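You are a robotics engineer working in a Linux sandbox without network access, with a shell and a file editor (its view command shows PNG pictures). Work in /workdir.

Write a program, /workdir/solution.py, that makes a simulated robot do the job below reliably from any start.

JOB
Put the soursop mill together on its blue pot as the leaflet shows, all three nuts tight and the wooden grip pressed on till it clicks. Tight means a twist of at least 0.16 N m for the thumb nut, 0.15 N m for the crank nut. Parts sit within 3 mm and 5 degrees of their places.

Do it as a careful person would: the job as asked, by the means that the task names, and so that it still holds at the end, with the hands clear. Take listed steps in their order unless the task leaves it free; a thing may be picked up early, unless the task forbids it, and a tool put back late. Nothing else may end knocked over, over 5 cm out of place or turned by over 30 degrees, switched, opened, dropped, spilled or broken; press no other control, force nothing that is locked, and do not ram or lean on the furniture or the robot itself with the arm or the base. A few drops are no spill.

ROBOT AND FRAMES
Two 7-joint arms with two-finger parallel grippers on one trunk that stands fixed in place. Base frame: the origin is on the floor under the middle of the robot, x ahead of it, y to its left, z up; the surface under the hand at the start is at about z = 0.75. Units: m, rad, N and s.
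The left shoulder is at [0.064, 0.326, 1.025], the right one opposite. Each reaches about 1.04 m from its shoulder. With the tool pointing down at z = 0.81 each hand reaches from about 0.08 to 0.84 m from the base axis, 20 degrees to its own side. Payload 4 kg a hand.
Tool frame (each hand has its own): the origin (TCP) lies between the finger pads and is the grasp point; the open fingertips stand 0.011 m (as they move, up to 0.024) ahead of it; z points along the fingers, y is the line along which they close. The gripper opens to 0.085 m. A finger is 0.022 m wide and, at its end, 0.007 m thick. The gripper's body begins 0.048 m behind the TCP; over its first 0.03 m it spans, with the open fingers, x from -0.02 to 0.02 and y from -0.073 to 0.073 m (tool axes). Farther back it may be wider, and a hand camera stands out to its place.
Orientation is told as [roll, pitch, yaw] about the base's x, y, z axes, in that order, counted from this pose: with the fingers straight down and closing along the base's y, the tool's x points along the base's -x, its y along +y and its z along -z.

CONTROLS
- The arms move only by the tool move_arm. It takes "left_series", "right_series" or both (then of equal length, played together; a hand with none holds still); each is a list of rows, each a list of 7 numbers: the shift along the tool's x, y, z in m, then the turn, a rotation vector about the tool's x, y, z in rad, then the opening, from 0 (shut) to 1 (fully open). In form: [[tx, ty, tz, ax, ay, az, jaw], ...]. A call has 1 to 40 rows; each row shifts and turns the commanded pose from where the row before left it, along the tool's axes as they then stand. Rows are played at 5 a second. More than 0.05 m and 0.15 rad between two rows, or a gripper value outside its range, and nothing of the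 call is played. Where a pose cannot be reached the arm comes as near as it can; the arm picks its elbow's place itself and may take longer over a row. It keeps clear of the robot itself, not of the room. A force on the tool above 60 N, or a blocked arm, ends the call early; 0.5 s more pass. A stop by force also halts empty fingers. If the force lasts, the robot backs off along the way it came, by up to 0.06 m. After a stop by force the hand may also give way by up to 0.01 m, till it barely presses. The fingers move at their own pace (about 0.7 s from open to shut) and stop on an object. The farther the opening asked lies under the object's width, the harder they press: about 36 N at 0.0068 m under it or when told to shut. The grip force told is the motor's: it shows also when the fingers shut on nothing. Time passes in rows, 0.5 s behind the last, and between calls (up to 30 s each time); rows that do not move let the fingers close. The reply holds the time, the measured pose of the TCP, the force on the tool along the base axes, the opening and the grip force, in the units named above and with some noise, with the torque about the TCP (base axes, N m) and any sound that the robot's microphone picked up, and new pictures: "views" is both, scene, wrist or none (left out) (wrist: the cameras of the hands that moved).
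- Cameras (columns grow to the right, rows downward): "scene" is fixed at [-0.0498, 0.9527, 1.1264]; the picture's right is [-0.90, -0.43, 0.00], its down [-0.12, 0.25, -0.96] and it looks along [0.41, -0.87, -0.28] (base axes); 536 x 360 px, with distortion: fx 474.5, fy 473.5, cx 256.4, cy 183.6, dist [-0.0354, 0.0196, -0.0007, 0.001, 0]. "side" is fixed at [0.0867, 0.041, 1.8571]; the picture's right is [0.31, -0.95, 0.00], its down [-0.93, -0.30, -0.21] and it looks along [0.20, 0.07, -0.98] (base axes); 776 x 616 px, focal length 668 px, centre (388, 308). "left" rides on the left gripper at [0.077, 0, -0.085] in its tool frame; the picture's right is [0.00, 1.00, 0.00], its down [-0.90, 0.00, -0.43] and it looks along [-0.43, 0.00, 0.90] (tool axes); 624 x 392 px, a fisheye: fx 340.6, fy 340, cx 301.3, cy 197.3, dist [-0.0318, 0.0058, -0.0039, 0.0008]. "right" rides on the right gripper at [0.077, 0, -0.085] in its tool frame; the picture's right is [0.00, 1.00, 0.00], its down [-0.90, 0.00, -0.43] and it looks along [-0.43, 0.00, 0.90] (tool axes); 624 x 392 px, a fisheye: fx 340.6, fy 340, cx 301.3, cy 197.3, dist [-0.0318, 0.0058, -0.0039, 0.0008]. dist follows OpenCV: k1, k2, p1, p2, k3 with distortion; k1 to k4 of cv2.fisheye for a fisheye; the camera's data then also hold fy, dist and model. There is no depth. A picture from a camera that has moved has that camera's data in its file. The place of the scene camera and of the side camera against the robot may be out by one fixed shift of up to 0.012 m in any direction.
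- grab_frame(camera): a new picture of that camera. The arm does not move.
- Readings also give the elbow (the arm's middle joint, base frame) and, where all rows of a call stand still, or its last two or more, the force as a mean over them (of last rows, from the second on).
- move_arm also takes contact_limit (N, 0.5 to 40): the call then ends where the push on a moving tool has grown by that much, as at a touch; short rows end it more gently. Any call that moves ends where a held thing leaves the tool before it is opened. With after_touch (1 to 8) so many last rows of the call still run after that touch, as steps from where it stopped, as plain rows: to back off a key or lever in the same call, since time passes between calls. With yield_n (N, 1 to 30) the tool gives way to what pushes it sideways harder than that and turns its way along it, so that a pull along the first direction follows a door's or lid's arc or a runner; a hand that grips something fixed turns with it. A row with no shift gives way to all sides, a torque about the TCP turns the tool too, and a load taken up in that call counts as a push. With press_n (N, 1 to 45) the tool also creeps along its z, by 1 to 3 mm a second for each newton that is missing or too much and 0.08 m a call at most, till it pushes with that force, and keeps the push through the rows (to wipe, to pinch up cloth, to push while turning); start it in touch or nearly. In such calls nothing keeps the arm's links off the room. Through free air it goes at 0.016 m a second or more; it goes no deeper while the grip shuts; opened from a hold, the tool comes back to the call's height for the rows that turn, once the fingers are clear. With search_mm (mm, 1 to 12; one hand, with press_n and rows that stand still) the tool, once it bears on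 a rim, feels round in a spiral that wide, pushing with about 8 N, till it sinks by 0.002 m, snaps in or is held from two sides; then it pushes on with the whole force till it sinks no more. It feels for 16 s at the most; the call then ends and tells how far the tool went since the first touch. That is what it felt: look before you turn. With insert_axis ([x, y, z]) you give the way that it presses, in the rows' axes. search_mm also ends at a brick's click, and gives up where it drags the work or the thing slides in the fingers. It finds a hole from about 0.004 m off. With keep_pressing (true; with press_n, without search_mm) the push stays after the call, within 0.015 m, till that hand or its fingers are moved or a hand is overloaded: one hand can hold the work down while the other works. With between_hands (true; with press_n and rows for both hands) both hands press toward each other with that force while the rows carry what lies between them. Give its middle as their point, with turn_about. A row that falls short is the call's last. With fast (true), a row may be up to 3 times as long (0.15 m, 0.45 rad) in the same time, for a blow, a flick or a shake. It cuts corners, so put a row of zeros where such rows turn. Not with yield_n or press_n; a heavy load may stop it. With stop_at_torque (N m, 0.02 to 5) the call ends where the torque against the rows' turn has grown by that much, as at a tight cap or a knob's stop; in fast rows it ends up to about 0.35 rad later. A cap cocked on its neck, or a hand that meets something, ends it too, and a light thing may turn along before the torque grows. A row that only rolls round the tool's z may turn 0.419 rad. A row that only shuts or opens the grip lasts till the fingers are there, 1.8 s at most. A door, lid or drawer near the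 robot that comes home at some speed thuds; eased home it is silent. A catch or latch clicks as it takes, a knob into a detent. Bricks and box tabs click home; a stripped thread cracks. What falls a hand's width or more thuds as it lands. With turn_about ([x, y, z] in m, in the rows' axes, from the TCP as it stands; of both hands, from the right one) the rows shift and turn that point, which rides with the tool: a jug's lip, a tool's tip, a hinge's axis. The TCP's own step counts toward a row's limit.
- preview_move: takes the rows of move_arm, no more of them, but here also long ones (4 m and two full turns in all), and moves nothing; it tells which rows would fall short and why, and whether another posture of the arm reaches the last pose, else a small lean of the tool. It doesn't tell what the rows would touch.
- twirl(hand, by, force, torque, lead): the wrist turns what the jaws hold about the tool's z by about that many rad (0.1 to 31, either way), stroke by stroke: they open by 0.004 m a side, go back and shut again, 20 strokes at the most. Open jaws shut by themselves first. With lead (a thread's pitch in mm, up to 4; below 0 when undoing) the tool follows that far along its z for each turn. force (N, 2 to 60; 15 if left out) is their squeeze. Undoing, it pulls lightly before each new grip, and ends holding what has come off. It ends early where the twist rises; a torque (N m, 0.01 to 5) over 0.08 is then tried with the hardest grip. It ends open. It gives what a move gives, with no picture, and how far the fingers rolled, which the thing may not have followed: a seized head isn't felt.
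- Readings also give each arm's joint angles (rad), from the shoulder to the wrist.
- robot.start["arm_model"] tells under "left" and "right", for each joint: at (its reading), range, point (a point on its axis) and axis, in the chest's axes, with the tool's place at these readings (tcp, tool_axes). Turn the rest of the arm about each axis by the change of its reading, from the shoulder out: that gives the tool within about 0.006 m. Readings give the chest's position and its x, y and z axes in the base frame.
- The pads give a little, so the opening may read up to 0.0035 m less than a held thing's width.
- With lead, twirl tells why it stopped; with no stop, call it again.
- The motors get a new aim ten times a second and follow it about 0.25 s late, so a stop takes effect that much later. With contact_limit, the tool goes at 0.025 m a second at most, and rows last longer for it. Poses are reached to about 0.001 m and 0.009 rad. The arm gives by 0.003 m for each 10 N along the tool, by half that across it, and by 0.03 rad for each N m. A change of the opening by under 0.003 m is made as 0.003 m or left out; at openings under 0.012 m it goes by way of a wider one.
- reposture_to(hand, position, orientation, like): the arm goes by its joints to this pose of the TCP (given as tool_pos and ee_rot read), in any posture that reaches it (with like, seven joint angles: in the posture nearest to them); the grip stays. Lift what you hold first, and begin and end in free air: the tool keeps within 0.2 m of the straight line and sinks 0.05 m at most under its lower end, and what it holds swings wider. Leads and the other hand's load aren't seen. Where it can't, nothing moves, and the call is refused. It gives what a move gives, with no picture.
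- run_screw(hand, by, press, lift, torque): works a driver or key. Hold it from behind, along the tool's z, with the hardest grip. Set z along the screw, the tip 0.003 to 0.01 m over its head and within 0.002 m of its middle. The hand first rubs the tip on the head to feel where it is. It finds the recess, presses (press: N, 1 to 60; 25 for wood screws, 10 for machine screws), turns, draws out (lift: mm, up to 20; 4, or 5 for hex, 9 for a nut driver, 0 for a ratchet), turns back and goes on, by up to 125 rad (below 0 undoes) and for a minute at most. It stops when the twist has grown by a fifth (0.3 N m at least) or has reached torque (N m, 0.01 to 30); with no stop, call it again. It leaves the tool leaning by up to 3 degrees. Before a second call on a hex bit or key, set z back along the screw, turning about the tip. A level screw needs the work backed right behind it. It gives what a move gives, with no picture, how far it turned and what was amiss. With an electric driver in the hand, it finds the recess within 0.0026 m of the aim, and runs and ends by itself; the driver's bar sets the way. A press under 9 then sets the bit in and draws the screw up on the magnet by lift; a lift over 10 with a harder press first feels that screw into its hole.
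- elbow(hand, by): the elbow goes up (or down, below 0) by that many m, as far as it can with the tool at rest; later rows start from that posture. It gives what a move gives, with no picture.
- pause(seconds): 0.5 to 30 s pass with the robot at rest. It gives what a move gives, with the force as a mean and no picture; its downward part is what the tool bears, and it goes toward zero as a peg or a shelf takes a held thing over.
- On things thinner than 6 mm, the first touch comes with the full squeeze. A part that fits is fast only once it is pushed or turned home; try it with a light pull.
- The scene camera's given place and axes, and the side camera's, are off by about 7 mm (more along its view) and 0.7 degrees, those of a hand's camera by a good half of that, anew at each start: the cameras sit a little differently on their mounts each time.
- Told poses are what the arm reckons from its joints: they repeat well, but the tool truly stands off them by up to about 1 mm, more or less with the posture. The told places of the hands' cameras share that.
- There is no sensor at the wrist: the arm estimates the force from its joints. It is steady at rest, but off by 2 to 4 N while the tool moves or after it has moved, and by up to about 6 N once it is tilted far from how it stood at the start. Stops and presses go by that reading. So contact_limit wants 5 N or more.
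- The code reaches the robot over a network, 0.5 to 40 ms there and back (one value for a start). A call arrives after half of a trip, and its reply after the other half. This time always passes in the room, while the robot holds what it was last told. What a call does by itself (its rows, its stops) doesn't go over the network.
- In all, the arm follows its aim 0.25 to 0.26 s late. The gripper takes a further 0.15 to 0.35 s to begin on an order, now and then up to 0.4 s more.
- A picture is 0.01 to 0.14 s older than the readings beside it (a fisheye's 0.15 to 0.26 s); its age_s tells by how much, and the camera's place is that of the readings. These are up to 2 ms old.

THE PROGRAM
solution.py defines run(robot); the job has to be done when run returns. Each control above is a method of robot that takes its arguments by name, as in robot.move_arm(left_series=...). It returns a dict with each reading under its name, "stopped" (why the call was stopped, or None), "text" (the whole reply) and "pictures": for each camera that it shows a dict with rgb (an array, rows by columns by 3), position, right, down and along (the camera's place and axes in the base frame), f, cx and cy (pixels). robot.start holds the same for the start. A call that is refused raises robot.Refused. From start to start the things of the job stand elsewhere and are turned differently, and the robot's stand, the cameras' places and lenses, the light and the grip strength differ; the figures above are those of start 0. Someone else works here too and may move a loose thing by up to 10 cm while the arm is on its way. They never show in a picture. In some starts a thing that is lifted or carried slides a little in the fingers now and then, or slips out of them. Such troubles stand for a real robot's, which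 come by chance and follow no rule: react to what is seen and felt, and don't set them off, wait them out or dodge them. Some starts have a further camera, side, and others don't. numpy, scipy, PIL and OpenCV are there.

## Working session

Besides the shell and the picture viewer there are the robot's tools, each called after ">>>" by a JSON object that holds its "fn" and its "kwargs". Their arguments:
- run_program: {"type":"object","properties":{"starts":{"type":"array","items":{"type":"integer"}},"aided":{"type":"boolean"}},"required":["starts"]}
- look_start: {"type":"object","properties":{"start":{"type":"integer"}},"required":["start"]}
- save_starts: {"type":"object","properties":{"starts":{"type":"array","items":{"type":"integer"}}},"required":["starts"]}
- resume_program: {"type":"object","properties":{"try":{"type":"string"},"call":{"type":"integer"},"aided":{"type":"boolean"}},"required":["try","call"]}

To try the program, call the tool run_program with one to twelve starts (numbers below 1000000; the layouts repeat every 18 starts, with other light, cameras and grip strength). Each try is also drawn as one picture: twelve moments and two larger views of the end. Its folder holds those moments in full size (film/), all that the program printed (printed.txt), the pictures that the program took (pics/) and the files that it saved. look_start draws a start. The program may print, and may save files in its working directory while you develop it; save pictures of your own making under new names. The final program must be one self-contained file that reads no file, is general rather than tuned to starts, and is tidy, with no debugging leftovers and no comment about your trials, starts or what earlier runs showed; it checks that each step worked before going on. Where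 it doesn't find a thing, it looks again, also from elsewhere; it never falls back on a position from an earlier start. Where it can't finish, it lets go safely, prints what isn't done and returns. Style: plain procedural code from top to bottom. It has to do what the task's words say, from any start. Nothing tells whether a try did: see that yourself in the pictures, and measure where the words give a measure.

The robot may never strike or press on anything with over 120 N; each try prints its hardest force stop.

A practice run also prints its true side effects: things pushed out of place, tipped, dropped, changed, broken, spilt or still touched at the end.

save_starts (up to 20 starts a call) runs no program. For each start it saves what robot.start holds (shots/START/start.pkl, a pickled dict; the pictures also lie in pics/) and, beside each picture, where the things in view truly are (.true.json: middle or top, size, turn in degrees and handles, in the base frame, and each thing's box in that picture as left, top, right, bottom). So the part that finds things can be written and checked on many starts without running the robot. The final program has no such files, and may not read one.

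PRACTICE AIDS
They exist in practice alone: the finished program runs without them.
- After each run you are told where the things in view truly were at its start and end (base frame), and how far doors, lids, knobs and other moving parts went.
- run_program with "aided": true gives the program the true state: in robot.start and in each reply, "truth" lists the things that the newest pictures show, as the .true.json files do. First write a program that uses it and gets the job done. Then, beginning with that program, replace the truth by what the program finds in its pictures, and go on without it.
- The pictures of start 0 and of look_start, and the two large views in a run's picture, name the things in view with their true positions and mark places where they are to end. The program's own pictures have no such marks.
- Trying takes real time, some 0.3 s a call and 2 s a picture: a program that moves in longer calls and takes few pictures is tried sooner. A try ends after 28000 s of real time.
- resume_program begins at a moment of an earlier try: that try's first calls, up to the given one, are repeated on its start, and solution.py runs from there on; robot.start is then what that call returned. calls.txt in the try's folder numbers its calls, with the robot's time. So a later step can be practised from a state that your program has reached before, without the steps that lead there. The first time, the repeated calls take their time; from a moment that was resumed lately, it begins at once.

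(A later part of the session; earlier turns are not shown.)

```bash
cd /workdir && wc -l src/*.py tmp/dev.py && cat mk.sh build.py
```

```text
   95 src/a_head.py
  100 src/b_shape.py
   68 src/c_parts.py
   77 src/d_vision.py
   56 src/e_fit.py
  316 src/f_arm.py
   90 src/g_look.py
  308 src/h_find.py
  207 src/i_grasp.py
  300 src/j_steps.py
   48 tmp/dev.py
 1665 total
cd /workdir && cat tmp/dev.py "$@" > tmp/extra.py && python3 build.py tmp/extra.py && python3 -c "import solution"
import glob,sys
def text(): return ''.join(open(f).read() for f in sorted(glob.glob('/workdir/src/*.py'))).rstrip()+'\n'
if __name__=='__main__':
    open('/workdir/mill.py','w').write(text())
    if len(sys.argv)>1: open('/workdir/solution.py','w').write(text()+(open(sys.argv[1]).read() if sys.argv[1]!='final' else ''))
```

```bash
cd /workdir && cat src/a_head.py src/b_shape.py src/c_parts.py
```

```text
"""Assemble the soursop mill on its blue pot, in the order of the leaflet.

Parts are found with the hand cameras: colour and outline give a first guess, then the edges of a
3-D model are fitted to several views. A pose is a 4 x 4 matrix; units are m, rad, N and s.
"""
from types import SimpleNamespace

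import cv2
import numpy as np
from scipy import ndimage
from scipy.spatial import cKDTree
from scipy.spatial.transform import Rotation

MM = 0.001
TABLE = 0.750
BOARD = 0.758
RAILS = 0.768
UP = np.array([0.0, 0.0, 1.0])
HANDS = ("left", "right")
BOARDS = ("left board", "right board")

S = SimpleNamespace()  # the robot, its last readings and what is known of the room


class Trouble(Exception):
    """A step did not work."""


# ---------------------------------------------------------------- poses

def unit(v):
    v = np.asarray(v, float)
    return v / (np.linalg.norm(v, axis=-1, keepdims=True) + 1e-12)


def wrap(angle, period=2 * np.pi):
    return (angle + period / 2) % period - period / 2


def heading(angle):
    return np.array([np.cos(angle), np.sin(angle), 0.0])


def azimuth(v):
    return np.arctan2(v[1], v[0])


def pose(position=(0, 0, 0), turn=(0, 0, 0)):
    """A pose from a position and a rotation vector or matrix."""
    T = np.eye(4)
    turn = np.array(turn, float)
    T[:3, :3] = turn if turn.ndim == 2 else cv2.Rodrigues(turn)[0]
    T[:3, 3] = position
    return T


def inv(T):
    return pose(-T[:3, :3].T @ T[:3, 3], T[:3, :3].T)


def apply(T, points):
    return np.asarray(points) @ T[:3, :3].T + T[:3, 3]


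def turn_of(T):
    return Rotation.from_matrix(T[:3, :3]).as_rotvec()


def shifted(T, by):
    return pose(T[:3, 3] + by, T[:3, :3])


def turned(T, turn, about):
    """T turned about a point of the base frame."""
    return pose(about, turn) @ pose(-np.asarray(about)) @ T


def tilt(T):
    return np.arccos(np.clip(T[2, 2], -1, 1))


def levelled(T):
    """T with its z axis set upright by the shortest turn."""
    return turned(T, unit(np.cross(T[:3, 2], UP)) * tilt(T), T[:3, 3])


def spun(T, angle):
    """T turned about its own z axis."""
    return T @ pose(turn=UP * angle)


def gap(A, B):
    return np.linalg.norm(A[:3, 3] - B[:3, 3])


# ---------------------------------------------------------------- shapes, given in mm

def loft(rings, closed=True):
    """A skin over a stack of rings: its triangles, and points on its edges with the normals beside them."""
    v = np.array(rings, float) * MM
    if closed:
        v = np.concatenate([v, v[:, :1]], 1)
    a, b, c, d = v[:-1, :-1], v[:-1, 1:], v[1:, 1:], v[1:, :-1]
    normal = unit(np.cross(c - a, d - b))
    across = np.concatenate([-normal[:1], normal, -normal[-1:]], 0)
    along = np.concatenate([normal[:, -1:], normal, normal[:, :1]] if closed
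                           else [-normal[:, :1], normal, -normal[:, -1:]], 1)
    last = -1 if closed else None
    start, end, n1, n2 = (np.vstack([x.reshape(-1, 3) for x in pair]) for pair in (
        (v[:, :-1], v[:-1, :last]), (v[:, 1:], v[1:, :last]),
        (across[:-1], along[:, :-1][:, :last]), (across[1:], along[:, 1:][:, :last])))
    length = np.linalg.norm(end - start, axis=1)
    count = np.ceil(length / (0.0012 + 0.012 * np.ptp(v[..., 0])) - 1e-3).astype(int)
    edge = np.repeat(np.arange(len(count)), count)
    share = (np.arange(len(edge)) - np.repeat(np.cumsum(count) - count, count) + 0.5) / count[edge]
    triangles = np.concatenate([np.stack([a, b, c], 2), np.stack([a, c, d], 2)]).reshape(-1, 3, 3)
    return dict(triangles=triangles, points=start[edge] + (end - start)[edge] * share[:, None],
                tangents=unit(end - start)[edge], n1=n1[edge], n2=n2[edge], weights=length[edge] / count[edge])


def lathe(profile, x=0.0, y=0.0, sides=32, lobes=0):
    """A turned body. The profile (r, z) runs up the outside; a third number gives the depth of the lobes."""
    a = np.arange(sides) * 2 * np.pi / sides
    rings = []
    for r, z, *depth in profile:
        radius = r - sum(depth) * (1 - np.cos(lobes * a)) / 2
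        rings.append(np.c_[x + radius * np.cos(a), y + radius * np.sin(a), np.full(sides, z)])
    return loft(rings)


def prism(outline, low, high):
    """A convex, anticlockwise outline drawn up from low to high."""
    outline = np.array(outline, float)
    middle = outline * 0 + outline.mean(0)
    return loft([np.c_[xy, np.full(len(xy), z)]
                 for xy, z in ((middle, low), (outline, low), (outline, high), (middle, high))])


def box(x0, x1, y0, y1, low, high):
    return prism([(x0, y0), (x1, y0), (x1, y1), (x0, y1)], low, high)


def arc(x, y, r, start, end, count=8):
    return [(x + r * np.cos(a), y + r * np.sin(a)) for a in np.radians(np.linspace(start, end, count))]


def telling(skin):
    """A small feature that has to count for more than its length."""
    return {**skin, "weights": skin["weights"] * 2.5}


def shape(*skins):
    """A part made of skins."""
    part = SimpleNamespace(**{key: np.concatenate([s[key] for s in skins]) for key in skins[0]})
    t = part.triangles
    normals = np.cross(t[:, 1] - t[:, 0], t[:, 2] - t[:, 0])
    real = np.linalg.norm(normals, axis=1) > 1e-12
    part.triangles, part.normals = t[real], normals[real]
    part.sharp = (part.n1 * part.n2).sum(1) < 0.7
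    part.middle = (part.points.min(0) + part.points.max(0)) / 2
    part.radius = np.linalg.norm(part.points - part.middle, axis=1).max()
    part.cloud = part.points[np.unique(np.round(part.points / (0.002 + part.radius / 60)), axis=0, return_index=True)[1]]
    return part


def hidden(part, eye, points):
    """Which points the part hides from the eye; all in the part's frame."""
    front = ((eye - part.triangles[:, 0]) * part.normals).sum(1) > 0
    a, b, c = (part.triangles[front] - eye).astype(np.float32).transpose(1, 0, 2)
    rays = (points - eye).astype(np.float32)
    rays *= 1 - 0.0012 / np.linalg.norm(rays, axis=1, keepdims=True)
    n = part.normals[front].astype(np.float32)
    hit = rays @ n.T < (a * n).sum(1)
    for p, q in ((a, b), (b, c), (c, a)):
        hit &= rays @ np.cross(p, q).T <= 0
    return hit.any(1)


def contour(part, T, view, most=250, screens=()):
    """Indices and weights of the part's edge points that the view sees, past the screening (part, pose)s."""
    eye = apply(inv(T), view.pose[:3, 3])
    rays = unit(eye - part.points)
    f1, f2 = (rays * part.n1).sum(1) > 0, (rays * part.n2).sum(1) > 0
    weights = part.weights * np.linalg.norm(np.cross(rays, part.tangents), axis=1) * np.where(f1 != f2, 1.0, 0.6)
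    index = np.flatnonzero((f1 != f2) | (part.sharp & f1))
    total = np.cumsum(weights[index])
    index, count = np.unique(index[np.searchsorted(total, (np.arange(most) + 0.5) * total[-1] / most)],
                             return_counts=True)
    seen = ~hidden(part, eye, part.points[index])
    for other, place in screens:
        back = inv(place)
        seen &= ~hidden(other, apply(back, view.pose[:3, 3]), apply(back @ T, part.points[index]))
    return index[seen], count[seen] / most


# ---------------------------------------------------------------- the parts, upright, with the origin under their middle

def ring(r, z, x=0.0):
    """The mouth of a hole in a flat face."""
    return lathe([(r, z + 0.02), (0, z + 0.02)], x, sides=32)


def paddle(start):
    a, z = np.radians(start + np.linspace(0, 108.7, 13)), np.linspace(0, 21.8, 13)
    return loft([np.c_[r * np.cos(a), r * np.sin(a), z + up] for r, up in ((9, 0), (46, 0), (46, 2), (9, 2), (9, 0))],
                closed=False)


RIM = lathe(arc(77.2, 67.7, 2.35, -90, 270, 17), sides=72)
SHAFT = [lathe([(0, 3), (3.5, 3), (3.5, 14.6), (10, 14.6), (10, 24.5), (5, 24.5), (5, 79.7), (0, 79.7)], sides=24),
         box(-3.45, 3.45, -3.45, 3.45, 79.7, 91.2), lathe([(3, 91.2), (3, 101), (2, 102), (0, 102)], sides=16)]
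STUD, PIN = 0.0899, 0.0555
EARS = [skin for x in (-1, 1) for skin in (
    box(91.2 * x - 11.1, 91.2 * x + 11.1, -11.5, 11.5, 61.2, 65.2),
    lathe([(2.9, 65.2), (2.9, 82), (2.4, 82.5), (0, 82.5)], x * STUD / MM, sides=16))]

PARTS = {
    "rim": shape(RIM),
    "ears": shape(*EARS),
    "stud": shape(lathe([(2.9, 0), (2.9, 10.5), (2.4, 11), (0, 11)], sides=24)),
    "shaft": shape(*SHAFT),
    "pot": shape(RIM, lathe([(0, 0), (77.5, 0), (77.5, 66), (75.5, 66), (75.5, 3), (0, 3)], sides=48)),
    "hopper": shape(*EARS, lathe([(43.8, 0), (55, 0), (55, 13), (71, 13), (74, 20), (83.6, 20), (83.6, 21.5), (58.3, 21.5),
                                  (81.7, 65.5), (78.5, 65.5), (52.5, 14), (52.5, 3), (43.8, 3), (43.8, 0)], sides=64)),
    "leaflet": shape(loft([[(x, y, z) for y in np.linspace(210, -210, 15)]
                           for x, z in [*np.linspace((-97, 1), (56, 265), 14), (96, 0)]], closed=False)),
    "left board": shape(loft([[(x, y, 8) for y in np.linspace(134, -134, 6)] for x in np.linspace(-154, 154, 6)], closed=False)),
    "stands": shape(lathe([(8, 8), (8, 29), (4, 29), (4, 8)], 85, -70, 16), lathe([(4, 8), (4, 17.5), (0, 17.5)], -40, -30, 16),
                    box(-60, -20, 84, 92, 8, 18), box(-60, -20, 46, 54, 8, 18),
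                    box(-135, -85, 56, 64, 8, 18), box(-135, -85, -64, -56, 8, 18)),
    "sieve": shape(lathe([(0, 0), (51, 0), (51, 3), (8, 3)], sides=48), ring(45.8, 3),
                   telling(lathe([(8, 3), (8, 19), (5.2, 19), (3.9, 17.5), (3.9, 6), (0, 6)], sides=24))),
    "rotor": shape(paddle(0), paddle(180), *SHAFT),
    "spring": shape(lathe([(6.8, 0), (8.4, 0), (8.4, 21.5), (6.8, 21.5), (6.8, 0)], sides=24)),
    "bush": shape(lathe([(5.7, 0), (11.2, 0), (11.2, 9.1), (5.7, 9.1), (5.7, 0)])),
    "bar": shape(box(-102.6, 102.6, -11.85, 11.85, 0, 6), ring(5.8, 6), ring(3.7, 6, 89.9), ring(3.7, 6, -89.9)),
    "first thumb nut": shape(lathe([(3.4, 0), (7, 0), (7, 5.5), (12.5, 5.5), (12.5, 16), (3.4, 16), (3.4, 0)])),
    "crank": shape(prism(arc(57.5, 0, 9.8, -90, 90, 13) + arc(-7.1, 6.2, 3.6, 90, 180, 5) + arc(-7.1, -6.2, 3.6, 180, 270, 5),
                         0, 12), telling(box(-3.9, 3.9, -3.9, 3.9, 12, 12.02)), box(-3.9, 3.9, -3.9, 3.9, -0.02, 0),
                   telling(lathe([(4, 12), (4, 28.5), (2.5, 30), (0, 30)], PIN / MM, sides=20))),
    "crank nut": shape(lathe([(0, 9), (3.4, 9), (3.4, 0), (7.5, 0), (7.5, 5.3), (14.6, 5.3, 1.8), (14.6, 12.6, 1.8),
                              (13, 16, 1.8), (0, 18)], sides=48, lobes=6)),
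    "grip": shape(lathe([(0, 5), (4, 5), (4, 0), (9.7, 0), (10.7, 1), (10.7, 20), (13.4, 28.8), (12.9, 36.9), (5.7, 41.7),
                         (0, 42)])),
}
PARTS["second thumb nut"], PARTS["right board"] = PARTS["first thumb nut"], PARTS["left board"]


SEATS = {  # in the leaflet's order: the hand that mounts a part, what it sits on, and where on that (mm)
    "hopper": ("left", "pot", (0, 0, 50)),
    "sieve": ("left", "hopper", (0, 0, 3.5)),
    "rotor": ("right", "sieve", (0, 0, 6)),
    "spring": ("right", "rotor", (0, 0, 24.5)),
    "bush": ("right", "rotor", (0, 0, 46)),
    "bar": ("right", "hopper", (0, 0, 65.3)),
    "first thumb nut": ("left", "hopper", (STUD / MM, 0, 71.4)),
    "second thumb nut": ("left", "hopper", (-STUD / MM, 0, 71.4)),
    "crank": ("right", "rotor", (0, 0, 79.7)),
    "crank nut": ("right", "crank", (0, 0, 12)),
    "grip": ("right", "crank", (PIN / MM, 0, 12)),
}
```

```bash
cd /workdir && cat src/d_vision.py src/e_fit.py src/f_arm.py
```

```text
# ---------------------------------------------------------------- pictures

def edge_directions(image):
    """For each pixel, the doubled direction of its edge, as a vector that is short where there is none."""
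    gx, gy = (cv2.Sobel(image, cv2.CV_32F, *order, scale=1 / 8) for order in ((1, 0), (0, 1)))
    xx, yy, xy, light = (values @ np.ones(3, np.float32) for values in (gx * gx, gy * gy, gx * gy, image))
    return np.dstack([xx - yy, 2 * xy]) / (xx + yy + (light / 60 + 2) ** 2)[..., None]


def make_view(picture, at, mount):
    """A picture taken with the tool at a pose, by a camera that sits off its drawn place by mount."""
    smooth = cv2.GaussianBlur(picture["rgb"].astype(np.float32), (0, 0), 0.6)
    return SimpleNamespace(tool=at, pose=at @ CAMERA @ mount, rgb=picture["rgb"], smooth=smooth, edges=edge_directions(smooth),
                           focal=np.array([picture["f"], picture.get("fy", picture["f"])]),
                           centre=np.array([picture["cx"], picture["cy"]]), dist=np.array(picture["dist"])[:4],
                           usable=np.ones(smooth.shape[:2], np.uint8))


def project(view, points):
    p = (points - view.pose[:3, 3]) @ view.pose[:3, :3]
    r = np.hypot(p[..., 0], p[..., 1]) + 1e-12
    angle = np.minimum(np.arctan2(r, p[..., 2]), 1.4)
    bent = angle * np.polyval([*view.dist[::-1], 1.0], angle ** 2)
    return p[..., :2] * (bent / r)[..., None] * view.focal + view.centre


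def rays_of(view, pixels):
    p = (np.asarray(pixels, float) - view.centre) / view.focal
    bent = angle = np.hypot(p[..., 0], p[..., 1]) + 1e-12
    for _ in range(5):
        angle = bent / np.polyval([*view.dist[::-1], 1.0], angle ** 2)
    return np.concatenate([p * (np.sin(angle) / bent)[..., None], np.cos(angle)[..., None]], -1) @ view.pose[:3, :3].T


def sample(image, pixels, mode=cv2.INTER_LINEAR):
    """The image's values at an array of pixels; zero outside it."""
    flat = pixels.reshape(-1, 2).astype(np.float32)
    rows = np.resize(flat, (-(-len(flat) // 1024), 1024, 2))
    values = cv2.remap(image, rows, None, mode).reshape(-1, *image.shape[2:])
    return values[:len(flat)].reshape(*pixels.shape[:-1], *image.shape[2:])


def in_sight(view, pixels):
    return sample(view.usable, pixels, cv2.INTER_NEAREST) > 0


def pixels_and_normals(view, points, tangents):
    pixels = project(view, points)
    along = unit(project(view, points + tangents * 1e-4) - pixels)
    return pixels, np.stack([along[..., 1], -along[..., 0]], -1)


def nearest_edges(view, pixels, normals, spread):
    """How far along each normal the likeliest edge lies, and how sure that is (0 to 1)."""
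    steps = np.arange(-np.ceil(2.5 * spread + 1), np.ceil(2.5 * spread + 1) + 0.1, 0.5)
    line = pixels[:, None] + steps[:, None] * normals[:, None]
    side = 1.2 * normals[:, None, ::-1] * [1, -1]
    colour = (sample(view.smooth, line - side) + sample(view.smooth, line) + sample(view.smooth, line + side)) / 3
    slope = np.linalg.norm(colour[:, 2:] - colour[:, :-2], axis=2)
    before, here, after = slope[:, :-2], slope[:, 1:-1], slope[:, 2:]
    offset = steps[2:-2] + 0.25 * (after - before) / np.maximum(2 * here - before - after, 1e-3)
    contrast = here / (colour[:, 2:-2].mean(2) + 40)
    strength = contrast ** 2 / (contrast ** 2 + 0.08 ** 2) * (1 + np.minimum(contrast, 0.5)) / 1.5
    peak = (here > before) & (here >= after) & in_sight(view, line[:, 2:-2])
    likely = np.where(peak, strength * np.exp(-0.5 * np.minimum((offset / spread) ** 2, 50)), 0)
    best = likely.argmax(1)[:, None]
    return (np.take_along_axis(np.where(peak, offset, 0), best, 1)[:, 0], np.take_along_axis(likely, best, 1)[:, 0])


def edge_equations(view, points, tangents, weights, spread, about):
    """Offsets to the edges, their weights, and how a shift and a turn of the points would change them."""
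    pixels, normals = pixels_and_normals(view, points, tangents)
    offset, sure = nearest_edges(view, pixels, normals, spread)
    by_shift = np.stack([((project(view, points + d) - pixels) * normals).sum(1) for d in np.eye(3) * 1e-5], 1) / 1e-5
    return offset, sure * weights * in_sight(view, pixels), np.c_[by_shift, np.cross(points - about, by_shift)]


def match(name, T, views, screens=(), spread=1.2):
    """The share of the part's visible edges that lie on edges of the views (0 to 1)."""
    part, found, sought = PARTS[name], 0.0, 0.15 * len(views)
    for view in views:
        index, weights = contour(part, T, view, 160, screens)
        if len(index):
            pixels, normals = pixels_and_normals(view, apply(T, part.points[index]), part.tangents[index] @ T[:3, :3].T)
            weights = weights * in_sight(view, pixels)
            found += (nearest_edges(view, pixels, normals, spread)[1] * weights).sum()
            sought += 0.85 * weights.sum()
    return found / sought


def fit(name, start, views, slack, spreads=(4, 3, 2, 1.5, 1, 1), screens=(), prior=None, about=None):
    """The pose near start that lays the part's edges on those of the views.

    slack tells how far it may well shift along, and turn about, each axis (from prior, if that is given).
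    """
    part, T = PARTS[name], start
    prior = start if prior is None else prior
    about = part.middle if about is None else np.asarray(about)
    stiffness = 1 / np.array(slack, float) ** 2
    for spread in spreads:
        centre = apply(T, about)
        H, b = np.diag(stiffness), -stiffness * np.r_[centre - apply(prior, about), turn_of(T @ inv(prior))]
        for view in views:
            index, weights = contour(part, T, view, 200, screens)
            if len(index):
                offset, weights, J = edge_equations(view, apply(T, part.points[index]), part.tangents[index] @ T[:3, :3].T,
                                                    weights * 90 / (spread + 0.5), spread, centre)
                H, b = H + J.T @ (J * weights[:, None]), b + J.T @ (weights * offset)
        step = np.linalg.solve(H, b)
        T = shifted(turned(T, step[3:], centre), step[:3])
    return T


def fit_mount(hand, T, views):
    """Fit the camera's place on the hand, and the pot's pose, to views of the pot's rim from several sides."""
    rim, mount = PARTS["rim"], S.mount[hand]
    stiffness = 1 / np.array([0.05, 0.05, 0.001] + [0.006] * 3 + [0.01] * 3) ** 2
    for spread in (10, 8, 8, 6, 5, 4, 3, 2, 2, 1.5, 1, 1):
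        H, b = np.diag(stiffness), -stiffness * np.r_[0, 0, T[2, 3] - TABLE, mount[:3, 3], turn_of(mount)]
        for view in views:
            view.pose = view.tool @ CAMERA @ mount
            index, weights = contour(rim, T, view, 400)
            offset, weights, J = edge_equations(view, apply(T, rim.points[index]), rim.tangents[index] @ T[:3, :3].T,
                                                weights * 200 / (spread + 0.5), spread, view.pose[:3, 3])
            J = np.c_[J[:, :3], -J[:, :3] @ view.pose[:3, :3], -J[:, 3:] @ view.pose[:3, :3]]
            H, b = H + J.T @ (J * weights[:, None]), b + J.T @ (weights * offset)
        step = np.linalg.solve(H, b)
        T, mount = shifted(T, step[:3]), mount @ pose(step[3:6], step[6:])
    for view in views:
        view.pose = view.tool @ CAMERA @ mount
    return T, mount


# ---------------------------------------------------------------- arms

DOWN = pose(turn=(0, np.pi, 0))
OPEN = 0.085
CAMERA_SLANT = 0.4448
CAMERA = pose([0.0769, 0, -0.0844], (0, -CAMERA_SLANT, 0)) @ pose(turn=UP * np.pi / 2)


def note(reply):
    S.now.update(reply)
    return reply


def reading(hand, name):
    return np.array(S.now[f"{hand}_{name}"], float)


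def lose_aim(hand):
    """After a call that moves the hand by its own lights, its pose has to stand in for its aim."""
    S.aim[hand], S.samples[hand] = tool(hand), 0


def tool(hand):
    """The measured pose of the TCP."""
    turn = Rotation.from_euler("xyz", reading(hand, "ee_rot")).as_matrix()
    return pose(reading(hand, "tool_pos"), turn @ DOWN[:3, :3])


def down_at(position, yaw=np.pi):
    return pose(position, UP * yaw) @ DOWN


HOME = {"left": down_at([0.35, 0.5, 1.06]), "right": down_at([0.35, -0.36, 1.06])}


def other(hand):
    return HANDS[hand == "left"]


def width_of(hand):
    return float(reading(hand, "grip_width"))


def reach_of_tips(width):
    """How far the fingertips stand ahead of the TCP at this opening."""
    return np.sqrt(0.05715 ** 2 - (width / 2 - 0.0049) ** 2) - 0.0321


def forward(hand, joints):
    """The tool's pose, and a point and the direction of each joint's axis."""
    model = S.arms[hand]
    R, t = np.eye(3), np.zeros(3)
    points, axes = [], []
    for axis, point, change in zip(model["axis"], model["point"], joints - model["at"]):
        points.append(R @ point + t)
        axes.append(R @ axis)
        R = R @ cv2.Rodrigues(axis * change)[0]
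        t = points[-1] - R @ point
    chest = np.array(S.now["chest position"])
    return pose(R @ model["tcp"] + t + chest, R @ model["tool_axes"].T), np.array(points) + chest, np.array(axes)


def solve_joints(hand, goal, joints, free=np.ones(7)):
    """The joint angles that reach the goal with the least change, or None."""
    for _ in range(20):
        T, points, axes = forward(hand, joints)
        error = np.r_[goal[:3, 3] - T[:3, 3], 0.3 * turn_of(goal @ inv(T))]
        if np.abs(error).max() < 2e-4:
            return joints
        J = np.c_[np.cross(axes, T[:3, 3] - points), 0.3 * axes].T * free
        step = J.T @ np.linalg.solve(J @ J.T + 2e-5 * np.eye(6), error)
        joints = joints + step * min(1.0, 0.6 / np.abs(step).max())
    return None


def allowed(hand, joints, margin=0.08):
    """Within the joints' ranges, with the elbow high and the links off the wall."""
    low, high = S.arms[hand]["range"].T
    if joints is None or (joints < low + margin).any() or (joints > high - margin).any():
        return False
    points = forward(hand, joints)[1]
    return points[3:, 1].min() > S.wall + 0.075 and points[3:6, 2].min() > TABLE + 0.15


def posture(hand, goal):
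    """(strain, joints) of an easy elbow-up posture for the goal, or None."""
    shoulder = forward(hand, S.arms[hand]["at"])[1][1]
    wrist = apply(goal, [0, 0, -0.3094]) - shoulder
    if not 0.25 < np.linalg.norm(wrist) < 0.7325:
        return None
    best = None
    for swivel in (0.0, 0.5, -0.5, 1.0, -1.0):
        if best and best[0] < abs(swivel) + 0.3:
            break
        seed = np.array([azimuth(wrist) * S.arms[hand]["axis"][0, 2], 0.6, swivel, 1.4, 0.0, 1.1, 0.0])
        seed[6] = -turn_of(inv(forward(hand, seed)[0]) @ goal)[2]
        found = solve_joints(hand, goal, seed, np.array([1, 1, 0, 1, 1, 1, 1]))
        if found is None:
            continue
        for joints in (wrap(found), wrap(found * [1, 1, 1, 1, 1, -1, 1] + [0, 0, 0, 0, np.pi, 0, np.pi])):
            strain = (abs(swivel) + 0.5 * abs(joints[4]) + 4 * max(0, 0.35 - abs(joints[5]))
                      + 2 * max(0, abs(joints[6]) - 2.4) + 2 * max(0, 0.45 - joints[3]))
            if allowed(hand, joints) and (best is None or strain < best[0]):
                best = (strain, joints)
    return best


def between(A, B, count):
    """Even steps from A (left out) to B."""
    turn = turn_of(B @ inv(A))
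    return [shifted(turned(A, turn * s, A[:3, 3]), (B[:3, 3] - A[:3, 3]) * s) for s in np.arange(1, count + 1) / count]


def step_count(A, B, shift=0.04, turn=0.13):
    return int(max(1, np.ceil(gap(A, B) / shift), np.ceil(np.linalg.norm(turn_of(inv(A) @ B)) / turn)))


def follow(hand, joints, goal):
    """The joints at the end of a straight move to the goal, or None if the arm cannot keep to it."""
    start = forward(hand, joints)[0]
    for T in between(start, goal, step_count(start, goal, 0.06, 0.3)):
        joints = solve_joints(hand, T, joints)
        if not allowed(hand, joints, 0.04):
            return None
    return joints


# ---------------------------------------------------------------- keeping clear

def hand_boxes(width):
    """Boxes (low corner, high corner) around the half of the hand with y > 0, in the tool's frame."""
    y, tip = width / 2 / MM, reach_of_tips(width) / MM
    return MM * np.array([
        [[-11, y, tip - 38], [11, y + 7.5, tip]],
        [[-11, y, tip - 38], [11, y + 14, tip - 10]],
        [[-19, y, tip - 55], [19, y + 28, tip - 32]],
        [[-20, y * 0.8, -70], [20, max(y + 33, 54), tip - 52]],
        [[-20, 0, -100], [20, 64 + y / 4.5, -48]],
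        [[-44, 0, -320], [44, 44, -70]],
        [[55, 0, -125], [100, 20, -66]],
        [[0, 0, -180], [95, 50, -120]]])


def hand_points(width, count=2):
    """A lattice of points in each of the hand's boxes, on both of its sides."""
    shares = np.indices([count] * 3).reshape(3, -1).T / (count - 1)
    low, high = hand_boxes(width).transpose(1, 0, 2)[:, :, None]
    half = low + shares * (high - low)
    return np.stack([half, half * [1, -1, 1]], 1)


def floor_under(points, margin=0.002):
    """The height of the table, or of a board that is taken as wider by the margin, under each point."""
    height = np.full(len(points), TABLE)
    for name in BOARDS:
        if name in S.places:
            height[(np.abs(apply(inv(S.places[name]), points)[:, :2]) < np.add([0.154, 0.134], margin)).all(1)] = BOARD
    return height


def obstacles(*left_out):
    """Points on all the things whose places are known."""
    clouds = [apply(T, PARTS[name].cloud) for name, T in S.places.items() if name not in left_out + BOARDS]
    return np.vstack(clouds + [np.zeros((1, 3))])


def distance_to_hand(T, width, points):
    local = apply(inv(T), points)
    local = local[(np.abs(local[:, :2]) < 0.15).all(1) & (local[:, 2] < 0.08)]
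    local[:, 1] = np.abs(local[:, 1])
    boxes = hand_boxes(width)
    outside = np.maximum(np.maximum(boxes[:, None, 0] - local, local - boxes[:, None, 1]), 0)
    return np.sqrt((outside ** 2).sum(2).min(initial=0.05 ** 2))


def clearance(T, width, points):
    """The least distance from the hand at T to the points, the wall and the table."""
    outer = apply(T, hand_points(width).reshape(-1, 3))
    return min(distance_to_hand(T, width, points), outer[:, 1].min() - S.wall, (outer[:, 2] - floor_under(outer)).min())


def way_is_clear(hand, poses, margin=0.012):
    """Whether the hand, with what it holds, keeps off everything at each of the poses."""
    points = np.r_[obstacles(), apply(tool(other(hand)), hand_points(width_of(other(hand)), 5).reshape(-1, 3))]
    for T in poses:
        if clearance(T, width_of(hand), points) < margin:
            return False
        if S.held[hand]:
            name, grasp = S.held[hand]
            load = apply(T @ grasp, PARTS[name].cloud)
            near = points[(np.abs(points - load.mean(0)) < np.ptp(load, axis=0) + 0.03).all(1)]
            if load[:, 2].min() < BOARD + margin or len(near) and cKDTree(near).query(load[::3])[0].min() < margin:
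                return False
    return True


# ---------------------------------------------------------------- moving

def play(hand, poses, **options):
    """Take the hand through the poses, one row each. Returns why it was stopped, or None."""
    for first in range(0, len(poses), 40):
        rows = []
        for T in poses[first:first + 40]:
            step = inv(S.aim[hand]) @ T
            rows.append([*map(float, step[:3, 3]), *map(float, turn_of(step)), float(S.opening[hand] / OPEN)])
            S.aim[hand] = T
        reply = note(S.robot.move_arm(**{hand + "_series": rows}, views="none", **options))
        if reply["stopped"] or "press_n" in options or "yield_n" in options:
            lose_aim(hand)
        if reply["stopped"]:
            return reply["stopped"]
    return None


def move(hand, goal, step=0.04, **options):
    """A straight move, with a short last row, which the arm follows most exactly. Returns why it was stopped."""
    start = S.aim[hand]
    count, fine = step_count(start, goal, step), step_count(start, goal, 0.004, 0.04)
    poses = between(start, goal, count)
    if fine > 2 * count:
        poses.insert(-1, between(start, goal, fine)[-2])
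    return play(hand, poses, **options)


def rest(seconds=0.5):
    note(S.robot.pause(seconds=seconds))


def glide(hand, goal, step=0.04):
    """A straight move through free air, ending at rest. The readings refine the aim, which is not told."""
    stopped = move(hand, goal, step)
    if stopped:
        raise Trouble(f"the {hand} hand met something: {stopped}")
    rest()
    S.samples[hand] = min(S.samples[hand] + 1, 4)
    S.aim[hand] = between(goal, tool(hand), S.samples[hand])[0]
    if gap(goal, tool(hand)) > 0.005:
        S.aim[hand] = tool(hand)
        raise Trouble(f"the {hand} hand fell short of {goal[:3, 3].round(3)}")


def set_opening(hand, width):
    """Open or shut the fingers; returns the width that they come to."""
    S.opening[hand] = float(np.clip(width, 0, OPEN))
    play(hand, [S.aim[hand]] * 3)
    return width_of(hand)


def swing(hand, goal, joints):
    """Go to the goal by the joints."""
    angles = Rotation.from_matrix(goal[:3, :3] @ DOWN[:3, :3]).as_euler("xyz")
    try:
        reply = note(S.robot.reposture_to(hand=hand, position=goal[:3, 3].tolist(), orientation=angles.tolist(),
                                          like=joints.tolist()))
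    except S.robot.Refused:
        return False
    lose_aim(hand)
    if reply["stopped"]:
        raise Trouble(f"the {hand} arm met something: {reply['stopped']}")
    return True


def travel(hand, goal):
    """Go to the goal in an easy posture, rising on the way as far as is needed; False if there is no clear way."""
    start, here = tool(hand), reading(hand, "joint angles")
    last = posture(hand, goal)
    if last is None:
        return False
    straight = follow(hand, here, goal) if step_count(start, goal) < 15 else None
    if (straight is not None and np.abs(straight - last[1]).max() < 0.4
            and way_is_clear(hand, between(start, goal, 2 * step_count(start, goal))[:-1])):
        glide(hand, goal)
        return True
    for height in min(start[2, 3], goal[2, 3]) + np.array([0, 0.03, 0.06, 0.1, 0.14, 0.19, 0.25]):
        raised, over = (shifted(T, UP * max(0, height - T[2, 3])) for T in (start, goal))
        first, second = follow(hand, here, raised), follow(hand, last[1], over)
        if gap(start, raised) < MM:
            first = here
        if first is None or second is None:
            continue
        way = np.linspace(first, second, int(np.abs(second - first).max() / 0.06) + 3)[1:-1]
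        if not way_is_clear(hand, [forward(hand, joints)[0] for joints in way] + between(goal, over, 4)):
            continue
        if gap(start, raised) > MM:
            glide(hand, raised)
        if swing(hand, over, second):
            glide(hand, goal) if gap(goal, over) > MM else rest()
            return True
        start, here = tool(hand), reading(hand, "joint angles")
    return False


def go(hand, goal):
    """Travel to the goal, by way of the hand's resting place if need be."""
    if not (travel(hand, goal) or travel(hand, HOME[hand]) and travel(hand, goal)):
        raise Trouble(f"no clear way for the {hand} hand to {goal[:3, 3].round(3)}")


def park(hand):
    if gap(tool(hand), HOME[hand]) > 0.02:
        go(hand, HOME[hand])


def begin(robot):
    S.robot, S.now = robot, dict(robot.start)
    S.arms = {hand: {key: np.array(value, float) for key, value in robot.start["arm_model"][hand].items()}
              for hand in HANDS}
    S.aim = {hand: tool(hand) for hand in HANDS}
    S.samples = {hand: 0 for hand in HANDS}
    S.opening = {hand: OPEN for hand in HANDS}
    S.held = {hand: None for hand in HANDS}
    S.pinch = {hand: 0.0 for hand in HANDS}
    S.mount = {hand: np.eye(4) for hand in HANDS}
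    S.places, S.mounted, S.wrong, S.wall = {}, [], [], -0.49
```

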